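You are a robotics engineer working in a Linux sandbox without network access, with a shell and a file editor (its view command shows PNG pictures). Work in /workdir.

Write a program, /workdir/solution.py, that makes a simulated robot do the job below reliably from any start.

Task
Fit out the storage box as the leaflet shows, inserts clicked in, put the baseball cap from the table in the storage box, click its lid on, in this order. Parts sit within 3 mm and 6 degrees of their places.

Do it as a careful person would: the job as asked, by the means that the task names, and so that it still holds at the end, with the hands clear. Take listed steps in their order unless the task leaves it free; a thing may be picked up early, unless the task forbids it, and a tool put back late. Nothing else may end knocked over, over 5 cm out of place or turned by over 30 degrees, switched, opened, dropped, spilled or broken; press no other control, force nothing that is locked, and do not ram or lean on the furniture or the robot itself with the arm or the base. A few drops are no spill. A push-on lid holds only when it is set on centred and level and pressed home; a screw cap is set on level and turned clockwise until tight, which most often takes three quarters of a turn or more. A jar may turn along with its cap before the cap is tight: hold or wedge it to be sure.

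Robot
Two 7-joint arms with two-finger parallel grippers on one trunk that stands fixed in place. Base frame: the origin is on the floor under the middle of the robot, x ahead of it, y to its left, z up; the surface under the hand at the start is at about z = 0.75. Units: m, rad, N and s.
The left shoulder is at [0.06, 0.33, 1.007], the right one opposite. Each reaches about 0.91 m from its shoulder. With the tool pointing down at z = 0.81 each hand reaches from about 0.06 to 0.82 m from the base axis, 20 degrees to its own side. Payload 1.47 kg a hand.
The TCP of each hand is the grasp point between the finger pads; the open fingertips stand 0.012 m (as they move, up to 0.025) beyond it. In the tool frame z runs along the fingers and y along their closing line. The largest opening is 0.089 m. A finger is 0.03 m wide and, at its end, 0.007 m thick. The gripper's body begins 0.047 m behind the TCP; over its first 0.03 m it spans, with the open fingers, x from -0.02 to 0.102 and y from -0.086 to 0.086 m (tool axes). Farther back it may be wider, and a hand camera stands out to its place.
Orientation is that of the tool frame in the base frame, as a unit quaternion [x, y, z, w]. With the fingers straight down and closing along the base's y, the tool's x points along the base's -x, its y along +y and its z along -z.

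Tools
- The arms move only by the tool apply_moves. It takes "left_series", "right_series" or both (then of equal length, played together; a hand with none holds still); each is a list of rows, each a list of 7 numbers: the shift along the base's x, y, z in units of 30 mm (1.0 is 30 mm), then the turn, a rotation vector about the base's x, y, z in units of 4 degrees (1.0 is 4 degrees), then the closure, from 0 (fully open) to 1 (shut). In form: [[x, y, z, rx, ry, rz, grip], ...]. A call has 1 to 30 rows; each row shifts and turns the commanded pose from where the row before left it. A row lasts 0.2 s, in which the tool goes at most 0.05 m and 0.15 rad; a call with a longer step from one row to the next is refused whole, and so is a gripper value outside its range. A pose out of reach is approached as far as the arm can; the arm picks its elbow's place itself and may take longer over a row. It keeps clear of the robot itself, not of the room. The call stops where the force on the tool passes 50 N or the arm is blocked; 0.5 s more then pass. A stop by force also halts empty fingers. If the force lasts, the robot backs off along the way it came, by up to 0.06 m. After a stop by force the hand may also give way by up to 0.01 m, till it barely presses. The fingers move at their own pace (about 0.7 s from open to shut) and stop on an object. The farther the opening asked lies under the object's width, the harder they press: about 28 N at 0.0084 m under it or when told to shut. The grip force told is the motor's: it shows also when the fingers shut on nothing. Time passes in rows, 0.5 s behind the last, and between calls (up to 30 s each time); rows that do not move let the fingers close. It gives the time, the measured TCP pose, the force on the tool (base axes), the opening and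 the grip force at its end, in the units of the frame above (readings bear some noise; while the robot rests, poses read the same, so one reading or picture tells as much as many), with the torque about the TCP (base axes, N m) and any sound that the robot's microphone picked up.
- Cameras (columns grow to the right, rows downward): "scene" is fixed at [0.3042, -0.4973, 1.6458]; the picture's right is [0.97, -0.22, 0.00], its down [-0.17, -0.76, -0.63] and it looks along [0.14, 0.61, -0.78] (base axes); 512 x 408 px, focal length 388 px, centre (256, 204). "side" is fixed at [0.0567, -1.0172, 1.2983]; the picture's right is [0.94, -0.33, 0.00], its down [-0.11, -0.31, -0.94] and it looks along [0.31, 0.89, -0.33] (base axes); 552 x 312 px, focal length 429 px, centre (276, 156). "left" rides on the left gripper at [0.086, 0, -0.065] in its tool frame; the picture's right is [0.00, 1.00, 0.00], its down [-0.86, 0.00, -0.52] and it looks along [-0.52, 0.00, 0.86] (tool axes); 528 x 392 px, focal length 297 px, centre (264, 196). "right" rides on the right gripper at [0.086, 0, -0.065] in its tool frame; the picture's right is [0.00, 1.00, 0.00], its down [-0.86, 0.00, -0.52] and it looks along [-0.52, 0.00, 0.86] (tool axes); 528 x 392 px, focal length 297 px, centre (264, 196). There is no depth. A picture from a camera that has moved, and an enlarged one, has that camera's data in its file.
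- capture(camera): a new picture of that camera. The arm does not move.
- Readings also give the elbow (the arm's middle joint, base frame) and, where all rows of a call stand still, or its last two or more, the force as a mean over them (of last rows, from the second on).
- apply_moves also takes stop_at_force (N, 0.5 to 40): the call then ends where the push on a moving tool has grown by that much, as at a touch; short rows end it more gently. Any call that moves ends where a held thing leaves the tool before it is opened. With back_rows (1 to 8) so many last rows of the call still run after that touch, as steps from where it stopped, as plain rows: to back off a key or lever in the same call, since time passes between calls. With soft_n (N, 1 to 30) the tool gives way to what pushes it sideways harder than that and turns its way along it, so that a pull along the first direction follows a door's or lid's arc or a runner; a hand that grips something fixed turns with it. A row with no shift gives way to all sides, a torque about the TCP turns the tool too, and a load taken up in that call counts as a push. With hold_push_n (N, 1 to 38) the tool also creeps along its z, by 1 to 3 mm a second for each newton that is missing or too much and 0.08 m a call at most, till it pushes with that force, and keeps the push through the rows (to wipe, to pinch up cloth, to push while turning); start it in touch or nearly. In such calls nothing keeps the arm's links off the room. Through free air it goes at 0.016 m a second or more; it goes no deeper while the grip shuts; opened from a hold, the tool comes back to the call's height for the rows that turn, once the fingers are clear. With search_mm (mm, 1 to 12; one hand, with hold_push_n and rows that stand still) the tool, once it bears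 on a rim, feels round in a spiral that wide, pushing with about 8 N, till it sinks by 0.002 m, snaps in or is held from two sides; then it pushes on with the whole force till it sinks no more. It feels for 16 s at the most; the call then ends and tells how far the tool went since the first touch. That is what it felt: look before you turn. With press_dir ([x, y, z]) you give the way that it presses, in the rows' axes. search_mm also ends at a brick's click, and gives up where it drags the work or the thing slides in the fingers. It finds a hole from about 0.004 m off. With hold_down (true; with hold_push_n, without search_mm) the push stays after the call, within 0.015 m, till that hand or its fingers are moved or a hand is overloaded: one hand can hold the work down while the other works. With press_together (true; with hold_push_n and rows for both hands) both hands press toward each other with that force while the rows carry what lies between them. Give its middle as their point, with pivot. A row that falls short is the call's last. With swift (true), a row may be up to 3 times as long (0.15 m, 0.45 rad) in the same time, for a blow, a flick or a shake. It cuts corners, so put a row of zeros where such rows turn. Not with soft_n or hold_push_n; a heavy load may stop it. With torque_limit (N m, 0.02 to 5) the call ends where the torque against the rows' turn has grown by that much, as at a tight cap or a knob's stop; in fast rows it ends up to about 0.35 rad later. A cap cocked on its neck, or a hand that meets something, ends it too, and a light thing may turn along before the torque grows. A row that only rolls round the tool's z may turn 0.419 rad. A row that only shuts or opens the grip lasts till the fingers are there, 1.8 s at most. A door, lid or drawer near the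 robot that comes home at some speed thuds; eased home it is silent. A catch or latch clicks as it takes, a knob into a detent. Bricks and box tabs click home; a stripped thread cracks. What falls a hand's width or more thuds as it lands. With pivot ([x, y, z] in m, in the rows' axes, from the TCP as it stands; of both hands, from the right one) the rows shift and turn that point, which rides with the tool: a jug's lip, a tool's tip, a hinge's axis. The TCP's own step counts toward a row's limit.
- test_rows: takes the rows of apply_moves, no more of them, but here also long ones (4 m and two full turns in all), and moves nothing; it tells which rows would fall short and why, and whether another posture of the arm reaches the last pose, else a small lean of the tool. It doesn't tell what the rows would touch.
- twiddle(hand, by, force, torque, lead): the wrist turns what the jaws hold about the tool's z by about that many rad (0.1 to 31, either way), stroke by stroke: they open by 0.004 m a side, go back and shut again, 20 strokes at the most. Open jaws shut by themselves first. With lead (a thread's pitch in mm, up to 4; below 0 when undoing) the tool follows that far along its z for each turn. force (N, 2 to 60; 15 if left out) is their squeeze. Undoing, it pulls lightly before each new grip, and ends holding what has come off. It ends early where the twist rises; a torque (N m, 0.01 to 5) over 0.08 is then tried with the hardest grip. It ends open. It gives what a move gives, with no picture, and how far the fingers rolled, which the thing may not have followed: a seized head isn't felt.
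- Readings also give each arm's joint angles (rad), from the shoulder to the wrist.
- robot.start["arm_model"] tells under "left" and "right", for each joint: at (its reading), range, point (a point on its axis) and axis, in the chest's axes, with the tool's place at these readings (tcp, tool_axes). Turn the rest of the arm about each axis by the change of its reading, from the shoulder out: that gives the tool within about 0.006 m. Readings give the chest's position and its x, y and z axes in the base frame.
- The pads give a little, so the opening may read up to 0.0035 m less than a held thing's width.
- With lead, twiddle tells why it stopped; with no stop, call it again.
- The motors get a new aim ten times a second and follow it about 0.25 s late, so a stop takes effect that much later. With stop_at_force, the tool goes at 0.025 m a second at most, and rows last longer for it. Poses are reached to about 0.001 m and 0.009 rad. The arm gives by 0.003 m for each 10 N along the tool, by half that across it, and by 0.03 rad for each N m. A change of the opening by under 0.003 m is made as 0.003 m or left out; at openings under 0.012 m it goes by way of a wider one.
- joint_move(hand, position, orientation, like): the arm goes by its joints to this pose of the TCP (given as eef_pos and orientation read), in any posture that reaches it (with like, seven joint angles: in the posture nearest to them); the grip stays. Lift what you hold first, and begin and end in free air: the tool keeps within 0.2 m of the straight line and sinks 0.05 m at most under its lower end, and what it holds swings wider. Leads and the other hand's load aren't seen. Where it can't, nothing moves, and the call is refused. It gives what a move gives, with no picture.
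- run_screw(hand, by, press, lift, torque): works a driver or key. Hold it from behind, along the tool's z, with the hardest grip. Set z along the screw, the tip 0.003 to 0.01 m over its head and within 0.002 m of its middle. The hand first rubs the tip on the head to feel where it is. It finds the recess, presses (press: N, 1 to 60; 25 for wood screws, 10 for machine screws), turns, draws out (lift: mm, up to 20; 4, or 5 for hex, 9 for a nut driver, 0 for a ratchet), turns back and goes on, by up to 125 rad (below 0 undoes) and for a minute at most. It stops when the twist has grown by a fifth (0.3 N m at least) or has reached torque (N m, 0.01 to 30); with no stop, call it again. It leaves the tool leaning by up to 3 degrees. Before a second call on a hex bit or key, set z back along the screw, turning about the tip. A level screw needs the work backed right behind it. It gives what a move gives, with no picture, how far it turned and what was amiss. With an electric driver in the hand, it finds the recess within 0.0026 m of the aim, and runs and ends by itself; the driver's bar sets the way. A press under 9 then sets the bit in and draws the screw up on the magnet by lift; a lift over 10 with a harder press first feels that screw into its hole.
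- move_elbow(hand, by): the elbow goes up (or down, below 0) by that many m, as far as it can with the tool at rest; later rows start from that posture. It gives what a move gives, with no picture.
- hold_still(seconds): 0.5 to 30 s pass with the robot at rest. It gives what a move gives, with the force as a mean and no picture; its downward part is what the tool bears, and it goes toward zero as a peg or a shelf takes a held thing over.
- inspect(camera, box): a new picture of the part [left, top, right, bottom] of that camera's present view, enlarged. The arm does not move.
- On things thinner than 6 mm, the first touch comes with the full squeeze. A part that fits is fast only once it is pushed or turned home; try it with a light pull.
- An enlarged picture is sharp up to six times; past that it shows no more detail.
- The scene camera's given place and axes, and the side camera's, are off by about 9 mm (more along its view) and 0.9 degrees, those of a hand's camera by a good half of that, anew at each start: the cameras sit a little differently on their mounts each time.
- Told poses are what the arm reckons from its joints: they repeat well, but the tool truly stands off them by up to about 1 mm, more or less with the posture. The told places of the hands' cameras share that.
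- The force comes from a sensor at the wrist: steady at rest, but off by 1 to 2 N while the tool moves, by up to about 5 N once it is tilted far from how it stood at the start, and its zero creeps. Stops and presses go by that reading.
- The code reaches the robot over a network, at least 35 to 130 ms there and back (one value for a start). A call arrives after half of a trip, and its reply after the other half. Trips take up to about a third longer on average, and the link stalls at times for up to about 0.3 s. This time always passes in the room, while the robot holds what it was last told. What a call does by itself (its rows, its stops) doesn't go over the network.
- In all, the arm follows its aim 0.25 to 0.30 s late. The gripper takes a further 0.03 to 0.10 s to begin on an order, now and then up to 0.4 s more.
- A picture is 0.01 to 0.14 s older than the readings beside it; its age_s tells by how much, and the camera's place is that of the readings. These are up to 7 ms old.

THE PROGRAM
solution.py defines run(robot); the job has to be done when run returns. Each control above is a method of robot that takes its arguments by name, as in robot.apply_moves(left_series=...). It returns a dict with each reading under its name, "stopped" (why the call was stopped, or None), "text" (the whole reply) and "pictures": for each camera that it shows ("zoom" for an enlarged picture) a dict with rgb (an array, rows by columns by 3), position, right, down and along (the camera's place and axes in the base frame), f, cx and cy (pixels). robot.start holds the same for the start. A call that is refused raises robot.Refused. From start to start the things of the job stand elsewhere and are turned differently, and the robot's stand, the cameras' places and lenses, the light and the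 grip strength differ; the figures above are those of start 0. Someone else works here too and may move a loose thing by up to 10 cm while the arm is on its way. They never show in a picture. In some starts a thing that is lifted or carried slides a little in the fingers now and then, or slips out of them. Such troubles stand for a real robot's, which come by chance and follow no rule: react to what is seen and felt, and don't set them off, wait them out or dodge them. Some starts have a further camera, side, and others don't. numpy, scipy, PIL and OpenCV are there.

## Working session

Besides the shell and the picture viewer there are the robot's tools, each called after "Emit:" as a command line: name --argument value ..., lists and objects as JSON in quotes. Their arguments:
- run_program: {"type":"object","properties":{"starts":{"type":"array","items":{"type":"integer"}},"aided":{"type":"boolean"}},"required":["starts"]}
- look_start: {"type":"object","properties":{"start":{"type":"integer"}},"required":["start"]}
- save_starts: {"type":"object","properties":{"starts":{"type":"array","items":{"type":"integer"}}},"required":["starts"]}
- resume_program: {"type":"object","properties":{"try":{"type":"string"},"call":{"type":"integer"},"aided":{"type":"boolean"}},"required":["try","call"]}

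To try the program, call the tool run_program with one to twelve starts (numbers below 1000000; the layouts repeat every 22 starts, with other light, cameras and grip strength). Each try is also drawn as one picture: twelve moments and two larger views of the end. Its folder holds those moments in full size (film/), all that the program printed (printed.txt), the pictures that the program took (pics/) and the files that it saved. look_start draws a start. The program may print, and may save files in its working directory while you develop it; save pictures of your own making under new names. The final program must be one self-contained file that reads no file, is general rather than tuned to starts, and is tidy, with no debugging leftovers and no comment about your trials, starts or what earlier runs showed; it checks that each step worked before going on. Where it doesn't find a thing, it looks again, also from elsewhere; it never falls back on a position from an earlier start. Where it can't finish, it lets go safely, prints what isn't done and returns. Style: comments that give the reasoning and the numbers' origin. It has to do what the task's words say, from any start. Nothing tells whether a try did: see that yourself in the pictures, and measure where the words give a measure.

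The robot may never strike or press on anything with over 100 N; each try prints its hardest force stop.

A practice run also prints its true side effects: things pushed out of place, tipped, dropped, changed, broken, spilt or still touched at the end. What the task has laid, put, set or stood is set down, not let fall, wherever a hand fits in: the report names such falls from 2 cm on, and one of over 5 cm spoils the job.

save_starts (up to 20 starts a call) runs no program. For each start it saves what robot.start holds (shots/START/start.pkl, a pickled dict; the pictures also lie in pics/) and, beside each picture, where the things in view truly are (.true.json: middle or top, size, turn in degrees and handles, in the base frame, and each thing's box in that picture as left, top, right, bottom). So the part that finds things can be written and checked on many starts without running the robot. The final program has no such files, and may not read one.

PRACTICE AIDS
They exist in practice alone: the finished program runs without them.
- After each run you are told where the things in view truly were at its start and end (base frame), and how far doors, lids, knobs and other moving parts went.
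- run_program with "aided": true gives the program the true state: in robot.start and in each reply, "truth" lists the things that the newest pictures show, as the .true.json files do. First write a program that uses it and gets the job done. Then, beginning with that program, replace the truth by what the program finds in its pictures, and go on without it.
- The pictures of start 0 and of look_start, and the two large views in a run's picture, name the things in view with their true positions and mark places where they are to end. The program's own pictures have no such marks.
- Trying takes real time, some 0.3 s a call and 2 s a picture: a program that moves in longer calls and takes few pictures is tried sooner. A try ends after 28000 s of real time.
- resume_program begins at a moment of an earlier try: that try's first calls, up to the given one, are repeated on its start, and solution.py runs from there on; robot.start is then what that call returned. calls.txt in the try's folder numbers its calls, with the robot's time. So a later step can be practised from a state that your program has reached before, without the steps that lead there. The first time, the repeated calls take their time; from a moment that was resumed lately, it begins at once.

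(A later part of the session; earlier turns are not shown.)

```bash
cd /workdir && cat src/c_arm.py; cat build.py; cat dev2.py; cat exp/inject.py; cat tv.sh
```

```text
# ---------------------------------------------------------------- the arms

TRAVEL = TABLE + 0.21         # TCP height at which a held part clears the box's rim even if the move sags by 5 cm
SQUEEZE = 0.010               # asking this much under a thing's width gives the full grip


def hand(facing, lean=0.0):
    """Tool axes with the fingers down and the camera's side towards `facing`; `lean` swings the fingers
    that way, which lifts the camera. At a lean of 31 degrees the camera looks straight down."""
    return turn(UP, facing) @ turn([0, -1, 0], lean) @ np.diag([1.0, -1, -1])


def facing_of(R):
    return bearing(R[:, 1]) + 90


def tips_on(point, R, gap):
    """The tool's pose with the fingertips' lowest edge on a point."""
    return Pose(R, point - R @ [-0.012 if R[2, 0] > 0.1 else 0, 0, tip_depth(gap)])


def step_between(a, b):
    return np.r_[b.t - a.t, Rotation.from_matrix(b.R @ a.R.T).as_rotvec()]


def looking_at(point, distance, facing, slant=0.0):
    """Tool pose whose camera sees the point from that far, slanting outward from straight down."""
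    R = hand(facing, 31.15 + slant)
    return Pose(R, point - R @ MOUNT((0, 0, distance)))


class Chain:
    """An arm's joints, for telling beforehand what it can reach."""

    def __init__(self, start, side):
        model, chest = start["arm_model"][side], np.array(start["chest position"])
        self.at, self.limits = np.array(model["at"]), np.array(model["range"])
        self.points, self.axes = np.array(model["point"]) + chest, unit(model["axis"])
        self.tool = Pose(np.array(model["tool_axes"]).T, np.array(model["tcp"]) + chest)
        self.shoulder = self.points[0]

    def forward(self, angles):
        """The tool's pose, and a point on each joint's axis and its direction."""
        frame, points, axes = Pose(), [], []
        for point, axis, R in zip(self.points, self.axes, Rotation.from_rotvec(self.axes * (angles - self.at)[:, None]).as_matrix()):
            points.append(frame(point))
            axes.append(frame.R @ axis)
            frame = frame * Pose(R, point - R @ point)
        return frame * self.tool, np.array(points), np.array(axes)

    def solve(self, target, seed=None):
        """Joint angles for a pose, 0.1 rad inside the limits, or None. Unless seeded otherwise the arm
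        points at the target with its elbow up."""
        if seed is None:
            wrist = target((0, 0, -0.2))
            azimuth = bearing(wrist - self.shoulder)
            roll = np.radians(wrap(facing_of(target.R) - azimuth))
            seed = [np.radians(azimuth) * np.sign(self.axes[0, 2]), 0.2, 0, 1.3, 0, 1.1, roll * np.sign(self.axes[6] @ -self.tool.R[:, 2])]
        angles = np.array(seed, float)
        for _ in range(40):
            pose, points, axes = self.forward(angles)
            # An error of 1 rad is weighed as 0.3 m.
            error = np.r_[target.t - pose.t, 0.3 * Rotation.from_matrix(target.R @ pose.R.T).as_rotvec()]
            if np.linalg.norm(error) < 0.001:
                return angles
            J = np.r_[np.cross(axes, pose.t - points).T, 0.3 * axes.T]
            step = J.T @ np.linalg.solve(J @ J.T + 3e-4 * np.eye(6), error)
            angles = np.clip(angles + step * min(1, 0.4 / np.abs(step).max()), *(self.limits + [0.1, -0.1]).T)
        return None


class Arm:
    """One arm with its gripper and camera."""

    def __init__(self, robot, side, readings):
        self.robot, self.side, self.readings = robot, side, readings
        self.chain, self.eye = Chain(robot.start, side), Eye()
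        self.closure = 1 - min(1.0, self.gap / 0.0885)
        self.snapped = False
        self.free_force = self.force
        self.missed = []                          # poses that it has failed to get to, not to be planned again

    # ----- readings

    def read(self, name):
        return np.array(self.readings[f"{self.side}_{name}"])

    @property
    def pose(self):
        return Pose(Rotation.from_quat(self.read("orientation")).as_matrix(), self.read("eef_pos"))

    @property
    def gap(self):
        return float(self.read("finger_gap"))

    @property
    def force(self):
        return self.read("ft_force")

    @property
    def stopped(self):
        return self.readings["stopped"]

    @property
    def balked(self):
        # Where the upper arm stands upright or the wrist is straight, the arm takes only very short rows.
        return not self.stopped and "from this posture" in self.readings["text"]

    @property
    def gripping(self):
        # The motor's force shows also on nothing, but only with the fingers shut. Folded cloth is 2 mm thick.
        return self.gap > 0.001 and self.read("grasp_force") > 1.5

    def note(self, reply):
        self.readings.update(reply)
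        heard = " ".join(line for line in reply["text"].splitlines() if line.startswith("heard"))
        self.snapped |= "snap" in heard or "click" in heard
        if "left the tool" in (self.stopped or ""):
            raise Slip(f"what the {self.side} hand held has slipped out")

    def picture(self):
        return self.robot.capture(camera=self.side)["pictures"][self.side]

    def look(self):
        return View(self.picture(), self.eye, self.pose.t, self.gap)

    # ----- reach

    def azimuth(self, point):
        return bearing(point - self.chain.shoulder)

    def roll(self, target):
        """How far the hand is rolled from facing straight away from the shoulder."""
        return wrap(facing_of(target.R) - self.azimuth(target((0, 0, -0.2))))

    def reaches(self, target, ground=None, fold=3.0):
        """Whether the pose can be reached with 15 mm to spare, 20 degrees inside the wrist's range of roll,
        with the elbow folded by less than `fold` (its stop is at 3.16 rad) and the wrist clear of the ground."""
        wrist = target((0, 0, -0.25))
        if abs(self.roll(target)) > 155 or np.linalg.norm(wrist - self.chain.shoulder) > 0.73:
            return False
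        if apart(wrist, self.chain.shoulder * [1, -1, 1]) < 0.19:        # the other arm's upper arm is there
            return False
        if any(apart(target.t, pose.t) < 0.025 and np.linalg.norm(step_between(target, pose)[3:]) < 0.14 for pose in self.missed):
            return False
        spare = 0.015 * heading(self.azimuth(target.t))
        angles = self.chain.solve(target.shifted(spare))
        if angles is None or angles[3] > fold:
            return False
        # The wrist's joint stands 76 mm off the tool's axis, in a housing that has to miss the arm's own foot.
        joint = self.chain.forward(angles)[1][5] - spare
        if joint[2] < TABLE + 0.17 and apart(joint, self.chain.shoulder) < 0.24:
            return False
        return ground is None or ground.depth(joint + lathe([(0.04, -0.06), (0.085, -0.05)], 12), 0.020) < 0

    # ----- moves

    def rows(self, steps):
        """Steps (shift in m, rotation vector in rad) as the robot takes them, 30 to a call."""
        rows = [[*(np.array(step[:3]) / 0.03), *(np.degrees(step[3:]) / 4), self.closure] for step in steps]
        return [{f"{self.side}_series": rows[first:first + 30]} for first in range(0, len(rows), 30)]

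    def play(self, steps, settle=0, **options):
        """Make steps, one a row, and then rest for `settle` rows."""
        for call in self.rows(list(steps) + [np.zeros(6)] * settle):
            self.note(self.robot.apply_moves(**call, **options))
            if self.stopped or self.balked:
                return

    def shift(self, by, pace=0.01, settle=0, **options):
        """Shift in a straight line, `pace` metres a row."""
        goal = self.pose.t + by
        for _ in range(4):
            count = max(1, int(np.ceil(np.linalg.norm(by) / pace)))
            self.play([np.r_[np.divide(by, count), 0, 0, 0]] * count, settle, **options)
            if not self.balked:
                return
            by, pace = goal - self.pose.t, min(pace / 2, 0.002)

    def error_to(self, target):
        return step_between(self.pose, target)

    def line_to(self, target, pace):
        """Poses along a straight line, both ends included. The hand turns about the vertical the way round
        that keeps its roll in range."""
        here = self.pose
        swing = 0.0
        if max(abs(here.R[2, 1]), abs(target.R[2, 1])) < 0.7:
            before, after = (self.roll(p) + self.azimuth(p((0, 0, -0.2))) for p in (here, target))
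            swing = after - before
        rest = Rotation.from_matrix(turn(UP, -swing) @ target.R @ here.R.T).as_rotvec()
        count = int(max(1, np.ceil(np.linalg.norm(target.t - here.t) / pace),
                        np.ceil((np.radians(abs(swing)) + np.linalg.norm(rest)) / min(0.13, 5 * pace))))
        return [Pose(turn(UP, swing * s) @ Rotation.from_rotvec(rest * s).as_matrix() @ here.R, here.t + s * (target.t - here.t))
                for s in np.linspace(0, 1, count + 1)]

    def follow(self, poses, **options):
        self.play(map(step_between, poses, poses[1:]), settle=1, **options)

    def can_follow(self, poses):
        """Whether the arm, from the posture it is in, keeps to these poses."""
        poses = poses[:-2:1 + len(poses) // 28] + poses[-2:]
        reply = self.robot.test_rows(**self.rows(map(step_between, poses, poses[1:]))[0])
        return "short" not in reply["text"]

    def move(self, target, pace=0.03, within=0.003, guard=None):
        """Go straight to a pose through free air, and correct what the readings show to be left over.
        With a guard (N), meeting something ends the move."""
        options = {"stop_at_force": guard} if guard else {}
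        for _ in range(4):
            self.follow(self.line_to(target, pace), **options)
            left = np.linalg.norm(self.error_to(target) * [1, 1, 1, 0.1, 0.1, 0.1])
            if left < within or self.stopped and (guard or left > 0.02):
                break
            if self.balked:
                pace = min(pace / 2, 0.002)
        if left > max(2 * within, 0.004):
            self.missed.append(target)
            raise Trouble(f"the {self.side} hand stopped {left / MM:.0f} mm short ({self.stopped or 'out of reach'})")

    def rise(self, height=TRAVEL):
        if self.pose.t[2] < height - 0.005:
            self.shift((height - self.pose.t[2]) * UP, pace=0.02)

    def repose(self, target, seed=None):
        """Go to a pose by the joints, into the posture that Chain.solve finds."""
        angles = self.chain.solve(target, seed)
        if angles is None:
            raise Trouble(f"the {self.side} arm has no posture for a pose it needs")
        self.note(self.robot.joint_move(hand=self.side, position=list(target.t), like=list(angles),
                                        orientation=list(Rotation.from_matrix(target.R).as_quat())))

    def travel(self, target, within=0.003):
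        """Go to a pose, by way of a safe height unless it is close by. Along straight lines the elbow and
        the wrist creep towards their stops, so the long way is made by the joints, into a fresh posture."""
        if apart(target.t, self.pose.t) > 0.04 or np.linalg.norm(self.error_to(target)[3:]) > 0.3:
            self.rise()
            above = Pose(target.R, (*target.t[:2], max(target.t[2], TRAVEL)))
            try:
                self.repose(above)
            except self.robot.Refused:
                self.move(above, within=0.01)
        # Down among the things it goes slowly enough for the robot's own force stop to act in time.
        self.move(target, 0.012 if target.t[2] < min(TRAVEL, self.pose.t[2]) - 0.02 else 0.03, within)

    def open_to(self, gap):
        self.closure = float(np.clip(1 - gap / OPEN_GAP, 0, 1))
        self.play([], settle=1)

    # ----- contact

    def touch(self, depth):
        """Go down slowly till something bears the hand; tells whether that happened within the depth."""
        bottom, self.free_force = self.pose.t[2] - depth, self.force
        for _ in range(5):
            self.shift(min(-0.0005, bottom - self.pose.t[2]) * UP, pace=0.0015, stop_at_force=3)
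            if not self.stopped:
                return False
            # A moving tool's force reading is off by up to 2 N, so the stop is confirmed by a push at rest.
            height = self.pose.t[2]
            self.shift(-0.002 * UP, settle=2)
            if self.force[2] - self.free_force[2] > 1.2:
                self.shift((0.002 - height + self.pose.t[2]) * UP)
                return True
        return False

    def press(self, most, sink=0.004):
        """From a touch, push straight down till something snaps, the force is `most` or the tool has
        sunk that far; then take the load off. The arm gives 0.3 to 0.7 mm a newton and bends outward as
        it does, so each step also takes back what it finds of sideways drift and force."""
        start, sent, give = self.pose, np.zeros(6), 0.0004
        for _ in range(30):
            push = self.force - self.free_force
            if self.snapped or push[2] > most - 1 or start.t[2] - self.pose.t[2] > sink:
                break
            if push[2] > 8:
                give = np.clip((self.pose.t[2] - start.t[2] - sent[2]) / push[2], 0.0002, 0.001)
            step = self.error_to(start)
            step[:2] += 0.0003 * push[:2]
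            step[2] = -min(0.003, (most - push[2]) * give)
            self.play([step])
            if self.stopped:
                return
            sent += step
        self.play([-(sent + self.error_to(start)) / 2] * 2)
# build.py            -> final; build.py dev [run step] [patch.py] -> with trace wrapper (resuming at that step of that run)
import sys,glob,pickle
s=''.join(open(f).read() for f in sorted(glob.glob('/workdir/src/*.py')))
a=sys.argv[1:]
if a:
    for p in [x for x in a if x.endswith('.py')]: s+='\n'+open(p).read();a.remove(p)
    s+=open('/workdir/dev2.py').read()
if len(a)>1:
    st=pickle.load(open(glob.glob(f'/workdir/runs/{a[1]}*/log.pkl')[0],'rb'))['states'][int(a[2])]
    s+='\nRESUME=%r\n'%(st,);print('resume at call',st[1])
open('/workdir/solution.py','w').write(s)
compile(s,'solution.py','exec')

# ======== development wrapper
import pickle,traceback,time,builtins
np.set_printoptions(precision=4,suppress=True,linewidth=200)
LIMIT=1700;LOG=[];TRACE=[];STATES={};STACK=[];N=[0];TRUTH={};T=[0.]
def tr(*a): TRACE.append('%4d %6.1f %s%s'%(N[0],T[0],'  '*len(STACK),' '.join(map(str,a))))
def print(*a): tr('PRINT',*a);builtins.print(*a)
def short(x):
    if isinstance(x,Pose): return 'P(%s yaw %.1f tilt %.1f)'%(x.t,x.yaw,x.tilt)
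    if isinstance(x,Part): return '%s%s%.2f%s'%(x.kind.__name__,short(x.pose),x.share,' sure'*int(x.sure))
    if isinstance(x,Cap): return 'Cap(%s pinch %s yaw %.0f)'%(x.t,x.pinch,x.yaw)
    if isinstance(x,Arm): return x.side
    if isinstance(x,Grip): return 'Grip(lean %s face %.0f open %.3f seats %s)'%(x.lean,facing_of(x.tool.R),x.opening,x.seats)
    if isinstance(x,type): return x.__name__
    if isinstance(x,(list,tuple)): return '['+' '.join(short(y) for y in x)+']'
    if isinstance(x,float): return '%.4f'%x
    if isinstance(x,(View,Ground,Job)) or callable(x): return '.'
    return str(x)
class Spy:
    def __init__(s,r): s.r=r;s.start=r.start;s.Refused=r.Refused
    def __getattr__(s,n):
        def f(**k):
            if T[0]>LIMIT: raise RuntimeError('dev time limit')
            N[0]+=1;a=getattr(s.r,n)(**k);T[0]=a.get('time_s',T[0])
            if n not in('capture','inspect','test_rows'):
                h=k.get('hand') or ('left' if 'left_series' in k else 'right');rows=k.get(h+'_series',[])
                o=[l[:160] for l in a['text'].split('\n') if l and not l.startswith(('left_','right_','left j','right j','chest','time','stopped'))]
                tr('.',h[0],n[:5],len(rows),np.array(a[h+'_eef_pos']),'F',np.round(a[h+'_ft_force'],1),'g',a[h+'_finger_gap'],a[h+'_grasp_force'],(a['stopped'] or '')[:110],o or '')
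            s.last=a;return a
        return f
def _picture(self):
    a=self.robot.capture(camera=self.side);c=dict(a['pictures'][self.side]);tt=[t for t in a.get('truth') or [] if 'centre' in t]
    LOG.append(dict(c,cam=self.side,tag='/'.join(STACK),call=N[0],read={'truth':tt},last={k:v for k,v in self.readings.items() if k not in('pictures','text','arm_model','truth')},eye=(self.eye.mount.R,self.eye.mount.t,self.eye.white)))
    ch=[]
    for t in tt:
        key=(t['name'],tuple(t['centre']),t.get('yaw'),t.get('tilt'))
        old=TRUTH.setdefault(t['name'],[])
        if not any(np.linalg.norm(np.subtract(o[1],key[1]))<.0016 and abs((o[2] or 0)-(key[2] or 0))<2 for o in old[-2:]): old.append(key);ch.append('%s %s y%s t%s'%(t['name'][-7:],t['centre'],t.get('yaw'),t.get('tilt',t.get('top_z'))))
    tr('PIC',len(LOG)-1,self.side,'; '.join(ch));return c
Arm.picture=_picture
def spy(cls,n):
    f=getattr(cls,n)
    def g(self,*a,**k):
        tr('>',n,*map(short,a));STACK.append(n)
        try: r=f(self,*a,**k)
        finally: STACK.pop()
        if r is not None and not isinstance(r,(View,Ground)): tr('<',n,short(r))
        return r
    setattr(cls,n,g)
for n,f in list(vars(Job).items()):
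    if callable(f) and n not in('__init__','attempt','steps','on_table','arm_near','use','ground','at_seat','note_support','likeliest'): spy(Job,n)
for n in('touch','press','repose'): spy(Arm,n)
def plain(x):
    if isinstance(x,Pose): return ('Pose',x.R.tolist(),x.t.tolist())
    if isinstance(x,Part): return ('Part',x.kind.__name__,plain(x.pose),bool(x.sure))
    if isinstance(x,Cap): return ('Cap',x.outline.tolist(),x.pinch.tolist(),float(x.yaw))
    if isinstance(x,Arm): return ('Arm',plain(x.eye.mount),x.eye.white.tolist(),x.closure)
    if isinstance(x,type): return ('kind',x.__name__)
    if isinstance(x,np.ndarray): return ('arr',x.tolist())
    if isinstance(x,(list,tuple)): return (type(x).__name__,[plain(y) for y in x])
    return ('v',float(x) if isinstance(x,np.floating) else x)
def rich(p,old=None):
    k=p[0]
    if k=='Pose': return Pose(*p[1:])
    if k=='Part': return Part(globals()[p[1]],rich(p[2]),sure=len(p)>3 and p[3])
    if k=='Cap': return Cap(np.array(p[1]),np.array(p[2]),p[3])
    if k=='Arm': old.eye.mount=rich(p[1]);old.eye.white=np.array(p[2]);old.closure=p[3];return old
    if k=='kind': return globals()[p[1]]
    if k=='arr': return np.array(p[1])
    if k in('list','tuple'): return getattr(builtins,k)(rich(y) for y in p[1])
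    return p[1]
RESUME=None
_run=run;_steps=Job.steps;_attempt=Job.attempt
def steps(self):
    s=_steps(self);self.k=0
    if RESUME:
        self.k,N[0],st=RESUME
        for n,p in st.items(): setattr(self,n,rich(p,getattr(self,n,None)))
    return s[self.k:]
def attempt(self,name,*a,**k):
    STATES[self.k]=(self.k,N[0],{n:plain(v) for n,v in vars(self).items() if n not in('robot','let_go','k','arm')});tr('==== step',self.k,name);self.k+=1
    return _attempt(self,name,*a,**k)
Job.steps=steps;Job.attempt=attempt
def run(robot):
    t0=time.process_time()
    try: _run(Spy(robot))
    except Exception: print(traceback.format_exc()[-900:])
    tr('cpu %.0f'%(time.process_time()-t0))
    open('trace.txt','w').write('\n'.join(TRACE)+'\n');pickle.dump(dict(log=LOG,states=STATES),open('log.pkl','wb'))

# ---- development: let things fall near or over the box
INJ={'now':None}
_jinit=Job.__init__
def jinit(self,robot):
    _jinit(self,robot);INJ['job']=self
    rng=INJ['rng']=np.random.default_rng(int(1e4*sum(robot.start['right_joint angles'])**2+robot.start['pictures']['scene']['rgb'][::9,::9].sum())%2**31)
    INJ['todo']=list(rng.choice(['Support','Rest','Ring','Ring','Capsule','Cap'],3,replace=False,p=[.2,.25,.15,.1,.15,.15]))
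Job.__init__=jinit
def arm_trigger(name):
    INJ['now']=None
    if name in INJ['todo']:
        rng=INJ['rng'];u=rng.random()
        INJ['now']=(name,rng.uniform(.0,.16),9) if u<.8 or name=='Cap' else (name,.03,rng.uniform(.82,.87))
_fetch=Job.fetch
def fetch(self,kind):
    INJ['now']=None;r=_fetch(self,kind);arm_trigger(kind.__name__);return r
Job.fetch=fetch
_put_cap=Job.put_cap
def put_cap(self):
    arm_trigger('Cap');return _put_cap(self)
Job.put_cap=put_cap
_follow=Arm.follow
def follow(self,poses,**k):
    J=INJ['job']
    if INJ['now'] and J.let_go and self.gripping:
        name,d,z=INJ['now']
        for i,p in enumerate(poses):
            q=J.box.inverse()(p((0,0,.015)))
            if max(abs(q[0])-.04*(name=='Support'),abs(q[1])-.07-.03)<max(d,.012) and p.t[2]<z:
                INJ['now']=None;INJ['todo'].remove(name)
                if i: _follow(self,poses[:i+1])
                print('INJECT',name,np.round(q*1e3))
                c=self.closure;self.open_to(self.gap+(.03 if name=='Cap' else .010));self.play([],settle=4);self.closure=c;self.play([],settle=1)
                raise Slip('injected slip')
    return _follow(self,poses,**k)
Arm.follow=follow
def run(robot):
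    job=Job(robot)
    for k,(name,step) in enumerate(job.steps()):
        if not job.attempt(name,step):
            print('FAILED',name)
            if k<2: return
    print('end')
#!/bin/bash
# tv.sh RUN from to [all]: trace lines between calls
f=$(ls runs/$1*/trace.txt | head -1)
if [ -z "$4" ]; then awk -v a=$2 -v b=$3 '$1>=a && $1<=b' $f | grep -v -E '^ *[0-9]+ +[0-9.]+ +(\. |> (note_parts|look_at|search|track_support|in_hand|locate_)|< (note_parts|search|fetch))' | sed -E 's/ +/ /g' | cut -c1-${W:-170}
else awk -v a=$2 -v b=$3 '$1>=a && $1<=b' $f | sed -E 's/ +/ /g' | cut -c1-${W:-170}; fi
```

```bash
cd /workdir && cat src/a_base.py
```

```text
from functools import lru_cache, partial
from itertools import islice, product, takewhile

import cv2
import numpy as np
from scipy.ndimage import gaussian_filter1d, map_coordinates
from scipy.spatial.transform import Rotation

MM = 0.001
UP = np.array([0.0, 0.0, 1.0])
TABLE = 0.75                  # height of the table top, from the task


class Trouble(Exception):
    """A step did not work out; the message says what was seen or felt."""


class Slip(Trouble):
    """What a hand held has left it."""


# ---------------------------------------------------------------- geometry

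def unit(v):
    v = np.asarray(v, float)
    return v / np.linalg.norm(v, axis=-1, keepdims=True)


def heading(degrees):
    """Level unit vector, counted from the base's x towards its y."""
    return np.array([np.cos(np.radians(degrees)), np.sin(np.radians(degrees)), 0.0])


def bearing(v):
    return np.degrees(np.arctan2(v[1], v[0]))


def apart(a, b):
    """Distance between two points as seen from above."""
    return np.hypot(a[0] - b[0], a[1] - b[1])


def wrap(degrees, period=360):
    return (degrees + period / 2) % period - period / 2


def turn(axis, degrees):
    return Rotation.from_rotvec(np.radians(degrees) * unit(axis)).as_matrix()


def angle_between(a, b):
    return np.degrees(np.arccos(np.clip(unit(a) @ unit(b), -1, 1)))


def axes_from(z, x):
    """Rotation whose z is given and whose x lies as near to the given x as it can."""
    z = unit(z)
    x = unit(x - z * (z @ x))
    return np.c_[x, np.cross(z, x), z]


class Pose:
    """A rigid frame; calling it takes points from that frame into the outer one."""

    def __init__(self, R=None, t=(0, 0, 0)):
        self.R = np.eye(3) if R is None else np.asarray(R, float)
        self.t = np.array(t, float)

    @staticmethod
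    def level(x, y, z, yaw=0.0):
        return Pose(turn(UP, yaw), (x, y, z))

    def __call__(self, points):
        return np.asarray(points, float) @ self.R.T + self.t

    def __mul__(self, other):
        return Pose(self.R @ other.R, self(other.t))

    def inverse(self):
        return Pose(self.R.T, -self.t @ self.R)

    def shifted(self, by):
        return Pose(self.R, self.t + by)

    def nudged(self, step):
        """Shifted by step[:3] and turned by the rotation vector step[3:], both in its own axes."""
        return self * Pose(Rotation.from_rotvec(step[3:]).as_matrix(), step[:3])

    @property
    def yaw(self):
        return bearing(self.R[:, 0])

    @property
    def tilt(self):
        return angle_between(self.R[:, 2], UP)


def circle(radius, z, centre=(0, 0), count=32):
    """Points of a level circle and their outward normals."""
    normals = np.array([heading(a) for a in np.arange(count) * 360 / count])
    return normals * radius + [*centre, z], normals


def rounded_rectangle(half_x, half_y, radius, z, step=0.006):
    """Points of a level rounded rectangle and their outward normals, in order round it."""
    points, normals = [], []
    corners = np.array([[1, 1, 0], [-1, 1, 0], [-1, -1, 0], [1, -1, 0]]) * [half_x - radius, half_y - radius, 0]
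    for k, corner in enumerate(corners):
        count = max(2, int(radius * np.pi / 2 / step))
        for a in 90 * (k + (np.arange(count) + 0.5) / count):
            points.append(corner + radius * heading(a))
            normals.append(heading(a))
        side = corners[(k + 1) % 4] - corner
        count = int(np.linalg.norm(side) / step)
        for share in (np.arange(count) + 0.5) / count:
            points.append(corner + share * side + radius * heading(90 * (k + 1)))
            normals.append(heading(90 * (k + 1)))
    return np.array(points) + z * UP, np.array(normals)


# ---------------------------------------------------------------- the gripper's shape

OPEN_GAP = 0.0888


def tip_depth(gap):
    """How far the fingertips stand beyond the TCP. Each finger swings on a 55 mm link,
    which gives the 12 mm (open) to 25 mm of the robot's description."""
    return np.sqrt(0.055 ** 2 - (gap / 2 - 0.0089) ** 2) - 0.030


def finger_blocks(gap):
    """Boxes (low corner, high corner) in the tool frame round the pads and what backs them."""
    y, tip = gap / 2, tip_depth(gap)
    one = np.array([[[-0.015, y, tip - 0.040], [0.016, y + 0.007, tip - 0.004]],
                    [[-0.012, y, tip - 0.004], [0.012, y + 0.007, tip]],
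                    [[-0.008, y, tip - 0.062], [0.008, y + 0.0145, tip - 0.015]],
                    [[-0.014, y, tip - 0.068], [0.014, y + 0.022, tip - 0.042]]])
    return np.r_[one, np.sort(one * [1, -1, 1], axis=1)]


def block_corners(blocks):
    pick = np.array([[i, j, k] for i in (0, 1) for j in (0, 1) for k in (0, 1)])
    return blocks[:, pick, [0, 1, 2]]


# ---------------------------------------------------------------- pictures

# The hand camera in the tool frame, from the robot's description.
MOUNT = Pose(axes_from([-0.5173, 0, 0.8558], np.array([0.0, 1, 0])), (0.0864, 0, -0.065))


class Eye:
    """What is known of one hand camera: how it really sits and how it renders the table's colour."""

    def __init__(self):
        self.mount = MOUNT
        self.white = np.zeros(2)


class View:
    """One picture, with the camera's place and the channels that edges are looked for in."""

    def __init__(self, picture, eye, tcp=(0, 0, 0), gap=OPEN_GAP):
        # The camera is placed from the TCP's reading, so that what it sees is in the terms the arm moves in.
        u, _, v = np.linalg.svd(np.c_[picture["right"], picture["down"], picture["along"]])
        self.tool = Pose(u @ v @ MOUNT.R.T, tcp)
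        self.camera = self.tool * eye.mount
        self.focal = picture["f"]
        self.centre = np.array([picture["cx"], picture["cy"]]) - 0.5
        self.rgb = picture["rgb"].astype(np.float32)
        self.grey = self.rgb.mean(axis=2)
        # Log ratios to green hardly change with shade; the table's own are taken as white.
        # The 4 counts keep the grain of dark pixels from passing for colour.
        log = np.log(cv2.GaussianBlur(self.rgb, (0, 0), 0.6) + 4)
        self.red = log[..., 0] - log[..., 1] - np.float32(eye.white[0])
        self.blue = log[..., 2] - log[..., 1] - np.float32(eye.white[1])
        # For placing an edge a channel has to be linear. This one is nil on the wood, lit or shaded.
        self.warmth = self.rgb[..., 0] - np.float32(np.exp(eye.white[0] + 0.1)) * self.rgb[..., 1]
        hidden = np.zeros(self.grey.shape, np.uint8)
        for corners in block_corners(finger_blocks(gap)):
            outline = cv2.convexHull(np.round(self.project(self.tool(corners))).astype(np.int32))
            cv2.fillConvexPoly(hidden, outline, 1)
        self.free = 1 - cv2.dilate(hidden, np.ones((5, 5), np.uint8)).astype(np.float32)

    def project(self, points):
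        local = (points - self.camera.t) @ self.camera.R
        return self.focal * local[..., :2] / np.maximum(local[..., 2:], 0.005) + self.centre

    def ray(self, pixels):
        plane = (np.asarray(pixels, float) - self.centre) / self.focal
        return np.concatenate([plane, np.ones_like(plane[..., :1])], -1) @ self.camera.R.T

    def at_height(self, pixels, z):
        ray = self.ray(pixels)
        return self.camera.t + ray * (z - self.camera.t[2]) / ray[..., 2:]

    def pixel_size(self, point):
        return (point - self.camera.t) @ self.camera.R[:, 2] / self.focal

    @staticmethod
    def sample(channel, pixels):
        return map_coordinates(channel, [pixels[..., 1], pixels[..., 0]], order=1)

    def shows(self, points):
        """Which points lie in the picture and not behind a finger."""
        return self.sample(self.free, self.project(points)) > 0.99

    def colour_mask(self, red, blue):
        """Pixels whose two colour ratios lie in the given ranges."""
        inside = (red[0] < self.red) & (self.red < red[1]) & (blue[0] < self.blue) & (self.blue < blue[1])
        return inside * self.free


class Map:
    """A view redrawn as seen from straight above, true to scale at one height. Rows run along y.
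    All maps of a view cover the same ground."""

    def __init__(self, view, z, cell, reach=0.6):
        height, width = view.grey.shape
        rays = view.ray([[0, 0], [width, 0], [0, height], [width, height]])
        rays[:, 2] = np.minimum(rays[:, 2], -0.05)
        foot = view.camera.t[:2]
        spread = np.clip(rays[:, :2] * (TABLE - view.camera.t[2]) / rays[:, 2:], -reach, reach)
        self.origin, self.cell, self.z = foot + spread.min(axis=0), cell, z
        columns, rows = (np.ptp(spread, axis=0) / cell).astype(int)
        pixels = view.project(self.point(*np.meshgrid(np.arange(columns), np.arange(rows))))
        self.pixels = np.clip(pixels, -9, 9999).astype(np.float32)
        self.free = self.of(view.free) > 0.99

    def point(self, column, row):
        return np.stack([self.origin[0] + column * self.cell, self.origin[1] + row * self.cell,
                         np.full(np.shape(row), self.z)], -1)

    def of(self, channel):
        return cv2.remap(channel.astype(np.float32), self.pixels, None, cv2.INTER_LINEAR)

    def disc_mean(self, image, outer, inner=0.0):
        """Mean of a map over a disc, or over the band between two radii, round each cell."""
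        span = np.arange(-int(outer / self.cell), int(outer / self.cell) + 1) * self.cell
        radius = np.hypot(*np.meshgrid(span, span))
        kernel = ((radius <= outer) & (radius >= inner)).astype(np.float32)
        return cv2.filter2D(image.astype(np.float32), -1, kernel / kernel.sum(), borderType=cv2.BORDER_CONSTANT)

    def drawn(self, points, yaw, filled=False):
        """A kernel for filter2D that holds an outline (or all inside it), turned by yaw and summing to 1."""
        half = int(np.linalg.norm(points[:, :2], axis=1).max() / self.cell) + 2
        kernel = np.zeros((2 * half + 1, 2 * half + 1), np.uint8)
        corners = np.round(16 * ((points @ turn(UP, yaw).T)[:, :2] / self.cell + half)).astype(np.int32)
        if filled:
            cv2.fillPoly(kernel, [corners], 255, shift=4)
        else:
            cv2.polylines(kernel, [corners], True, 255, lineType=cv2.LINE_AA, shift=4)
        return kernel.astype(np.float32) / kernel.sum()

    def best_places(self, layers, yaws, most, filled=False):
        """Level poses at which outlines cover most of their maps, best first; layers are (map, outline) pairs."""
        best, best_yaw = np.full(self.free.shape, -1.0), np.zeros(self.free.shape)
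        for yaw in yaws:
            score = sum(cv2.filter2D(image, -1, self.drawn(points, yaw, filled), borderType=cv2.BORDER_CONSTANT)
                        for image, points in layers)
            best_yaw[score > best] = yaw
            best = np.maximum(best, score)
        return [Pose.level(*p, self.value(best_yaw, p)) for p in self.peaks(best, 1e-4, 0.015, most)]

    def value(self, image, point):
        """A map's value at a point; the nearest one, for a point off the map."""
        column, row = np.round((point[:2] - self.origin) / self.cell).astype(int)
        return image[np.clip(row, 0, image.shape[0] - 1), np.clip(column, 0, image.shape[1] - 1)]

    def blob(self, mask, near=(0, 0), radius=np.inf):
        """The middle of what a mask holds near a point, and the bearing of its longest extent."""
        points = self.point(*np.nonzero(mask > 0.5)[::-1])[:, :2]
        points = points[np.linalg.norm(points - near[:2], axis=1) < radius]
        return points.mean(axis=0), bearing(np.linalg.eigh(np.cov(points.T))[1][:, 1])

    def peaks(self, score, least, spacing, most=12):
        """Places of the highest scores over the least one, no nearer to each other than given."""
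        score, found = np.array(score, np.float32), []
        while len(found) < most:
            _, best, _, cell = cv2.minMaxLoc(score)
            if best < least:
                break
            found.append(self.point(*cell))
            cv2.circle(score, cell, int(spacing / self.cell), least - 1, -1)
        return found


# ---------------------------------------------------------------- fitting outlines

def find_edges(channel, pixels, normals, reach, kind):
    """Look along each normal for the strongest feature, to a fraction of a pixel.
    kind: 'fall' or 'rise' for a step going outward, 'step' for either, 'bright' or 'dark' for a thin line.
    Gives the offsets and the features' strengths (0 where there is none in reach)."""
    steps = np.arange(-reach - 3, reach + 3.01, 0.25)
    line = pixels[:, None] + steps[:, None] * normals[:, None]
    along = normals[:, None, ::-1] * [-1, 1]
    profile = sum(View.sample(channel, line + k * along) for k in (-2, -1, 0, 1, 2)) / 5
    if kind in ("bright", "dark"):
        response = gaussian_filter1d(profile, 3.6, axis=1, order=2, truncate=6) * (16 if kind == "dark" else -16)
    else:
        slope = 4 * gaussian_filter1d(profile, 3.0, axis=1, order=1)
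        response = {"rise": slope, "fall": -slope, "step": np.abs(slope)}[kind]
    best = response[:, 12:-12].argmax(axis=1) + 12
    before, top, after = (response[np.arange(len(best)), best + k] for k in (-1, 0, 1))
    fraction = np.clip(0.5 * (before - after) / np.minimum(before - 2 * top + after, -1e-9), -1, 1)
    return steps[best] + 0.25 * fraction, top * (top >= before) * (top >= after)


class Contour:
    """Model points with outward normals, and the feature that a picture has there."""

    def __init__(self, points, normals, channel, kind, least, tangents=None):
        self.points, self.normals, self.channel, self.kind, self.least = points, normals, channel, kind, least
        self.tangents = np.cross(UP, normals) if tangents is None else tangents

    def match(self, view, pose, reach):
        """Model points, pixels found for them, normals in the picture, and how many were in view."""
        pixels = view.project(pose(self.points))
        along = view.project(pose(self.points + 1e-4 * self.tangents)) - pixels
        outward = view.project(pose(self.points + 1e-4 * self.normals)) - pixels
        normals = unit(along[:, ::-1] * [1, -1] + 1e-12)
        normals *= np.where((normals * outward).sum(axis=1) < 0, -1, 1)[:, None]
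        offsets, strengths = find_edges(self.channel, pixels, normals, reach, self.kind)
        found = pixels + offsets[:, None] * normals
        seen = np.all([view.sample(view.free, pixels + k * normals) > 0.99 for k in (-3, 3)], axis=0)
        good = seen & (strengths > self.least)
        good &= np.all([view.sample(view.free, found + k * normals) > 0.99 for k in (-2, 2)], axis=0)
        return self.points[good], found[good], normals[good], seen.sum()


def silhouette(view, pose, vertices, channel, least, count=48, kind="fall"):
    """The outline of a convex solid in this view, as a contour."""
    pixels = view.project(pose(vertices))
    order = cv2.convexHull(pixels.astype(np.float32), returnPoints=False)[:, 0]
    loop = vertices[np.r_[order, order[0]]]
    run = np.r_[0, np.cumsum(np.linalg.norm(np.diff(pixels[np.r_[order, order[0]]], axis=0), axis=1))]
    marks = (np.arange(count) + 0.5) * run[-1] / count
    points = np.stack([np.interp(marks, run, loop[:, k]) for k in range(3)], axis=1)
    tangents = unit(np.diff(loop, axis=0)[np.searchsorted(run, marks) - 1])
    return Contour(points, unit(points - vertices.mean(axis=0)), channel, kind, least, tangents)


def fit_pose(views, guess, contours, leeway, reaches):
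    """Move a guessed pose till the model's contours lie on the pictures' edges.
    contours(view, pose) gives the model; leeway tells how far the guess may be off along and about
    its own axes (m, degrees; 0 holds that one); reaches are the search widths in pixels, coarse to fine.
    Gives the pose, the share of visible points that agree within a pixel, and their number."""
    leeway = np.array(leeway, float) * np.repeat([1, np.pi / 180], 3)
    loose = leeway > 0
    spread = np.zeros(loose.sum())

    def posed(x):
        step = np.zeros(6)
        step[loose] = x * leeway[loose]
        return guess.nudged(step)

    def misses(x):
        pose = posed(x)
        return np.concatenate([((view.project(pose(points)) - found) * normals).sum(axis=1)
                               for view, points, found, normals, _ in matches])

    for reach in reaches:
        pose = posed(spread)
        matches = [(view, *contour.match(view, pose, reach)) for view in views for contour in contours(view, pose)]
        # Reweighted Gauss-Newton steps: stray edges count less and less, and the guess holds what is not seen.
        scale = max(0.4, reach / 4)
        for _ in range(6):
            miss = misses(spread)
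            slope = np.stack([(misses(spread + 1e-3 * e) - miss) / 1e-3 for e in np.eye(len(spread))], axis=1)
            weighted = slope.T / (1 + (miss / scale) ** 2) / scale ** 2
            spread -= np.linalg.solve(weighted @ slope + np.eye(len(spread)), weighted @ miss + spread)
    agreeing = int((np.abs(misses(spread)) < 1).sum())
    return posed(spread), agreeing / max(1, sum(match[-1] for match in matches)), agreeing


# Straight stretches of an open finger's outline as the hand camera sees it: both ends (mm, tool frame)
# and the number of points taken on each. They were measured against a camera of known place.
FINGER_OUTLINE = [((15.62, 51.39, 6), (15.62, 51.40, -4), 12), ((14.66, 47, 10.99), (14.66, 49.5, 10.99), 5),
                  ((10, 44.53, 11.21), (-11, 44.53, 11.21), 18), ((-14.48, 44.26, 7), (-14.48, 44.29, -22), 24),
                  ((7.54, 58.38, -4), (7.54, 58.40, -24), 18)]


def calibrate(eye, pictures):
    """Find how the camera really sits from the open fingers, which stand at a known place in every
    picture: black against the mean of the changing backgrounds. Tells whether that worked."""
    points = np.concatenate([np.linspace(a, b, n) for a, b, n in FINGER_OUTLINE]) * MM
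    tangents = np.concatenate([np.tile(unit(np.subtract(b, a)), (n, 1)) for a, b, n in FINGER_OUTLINE])
    normals = unit(points - [0.008, 0.047, -0.005])
    points, tangents, normals = (np.r_[v, v * [1, -1, 1]] for v in (points, tangents, normals))
    view = View(dict(pictures[0], rgb=np.mean([p["rgb"] for p in pictures], axis=0)), Eye())
    view.free[:] = 1
    view.camera = Pose()
    # First a grid over the mount's shift, scored by the step in brightness across the outline.
    soft = np.log(cv2.GaussianBlur(view.grey, (0, 0), 1.5) + 10)
    grid = np.stack(np.meshgrid(np.arange(-14, 15), np.arange(-14, 15), np.arange(-20, 21, 2)), -1).reshape(-1, 3) * MM
    tool = MOUNT.inverse()
    along = view.project(tool(points + 1e-4 * tangents)) - view.project(tool(points))
    across = unit(along[:, ::-1] * [1, -1])
    across *= np.sign((across * (view.project(tool(points + 1e-4 * normals)) - view.project(tool(points)))).sum(1))[:, None]
    pixels = view.project(tool(points[::3]) + grid[:, None])
    inner, outer = (view.sample(soft, pixels + k * across[::3]) for k in (-3, 3))
    best = grid[(np.clip(outer - inner, -1, 1) * (inner > 0)).sum(axis=1).argmax()]
    outline = Contour(points, normals, view.grey, "rise", 4, tangents)
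    tool, share, _ = fit_pose([view], tool.shifted(best), lambda *_: [outline], [0.005] * 3 + [1] * 3, (5, 3, 2, 2))
    eye.mount = tool.inverse()
    return share > 0.6


def balance(eye, pictures):
    """Take the table's colour as white: in views from above it is by far the commonest nearly grey one."""
    views = [View(picture, Eye()) for picture in pictures]
    colours = np.concatenate([np.stack([cv2.blur(c, (5, 5))[view.free > 0] for c in (view.red, view.blue)], 1) for view in views])
    # The cameras' casts are up to 0.15 either way; the lilac table itself lies at (0.03, 0.08).
    counts, reds, blues = np.histogram2d(*colours.T, bins=50, range=[(-0.22, 0.28), (-0.17, 0.33)])
    red, blue = np.unravel_index(cv2.GaussianBlur(counts, (0, 0), 1.5).argmax(), counts.shape)
    eye.white = np.median(colours[np.linalg.norm(colours - [reds[red], blues[blue]], axis=1) < 0.05], axis=0)
```

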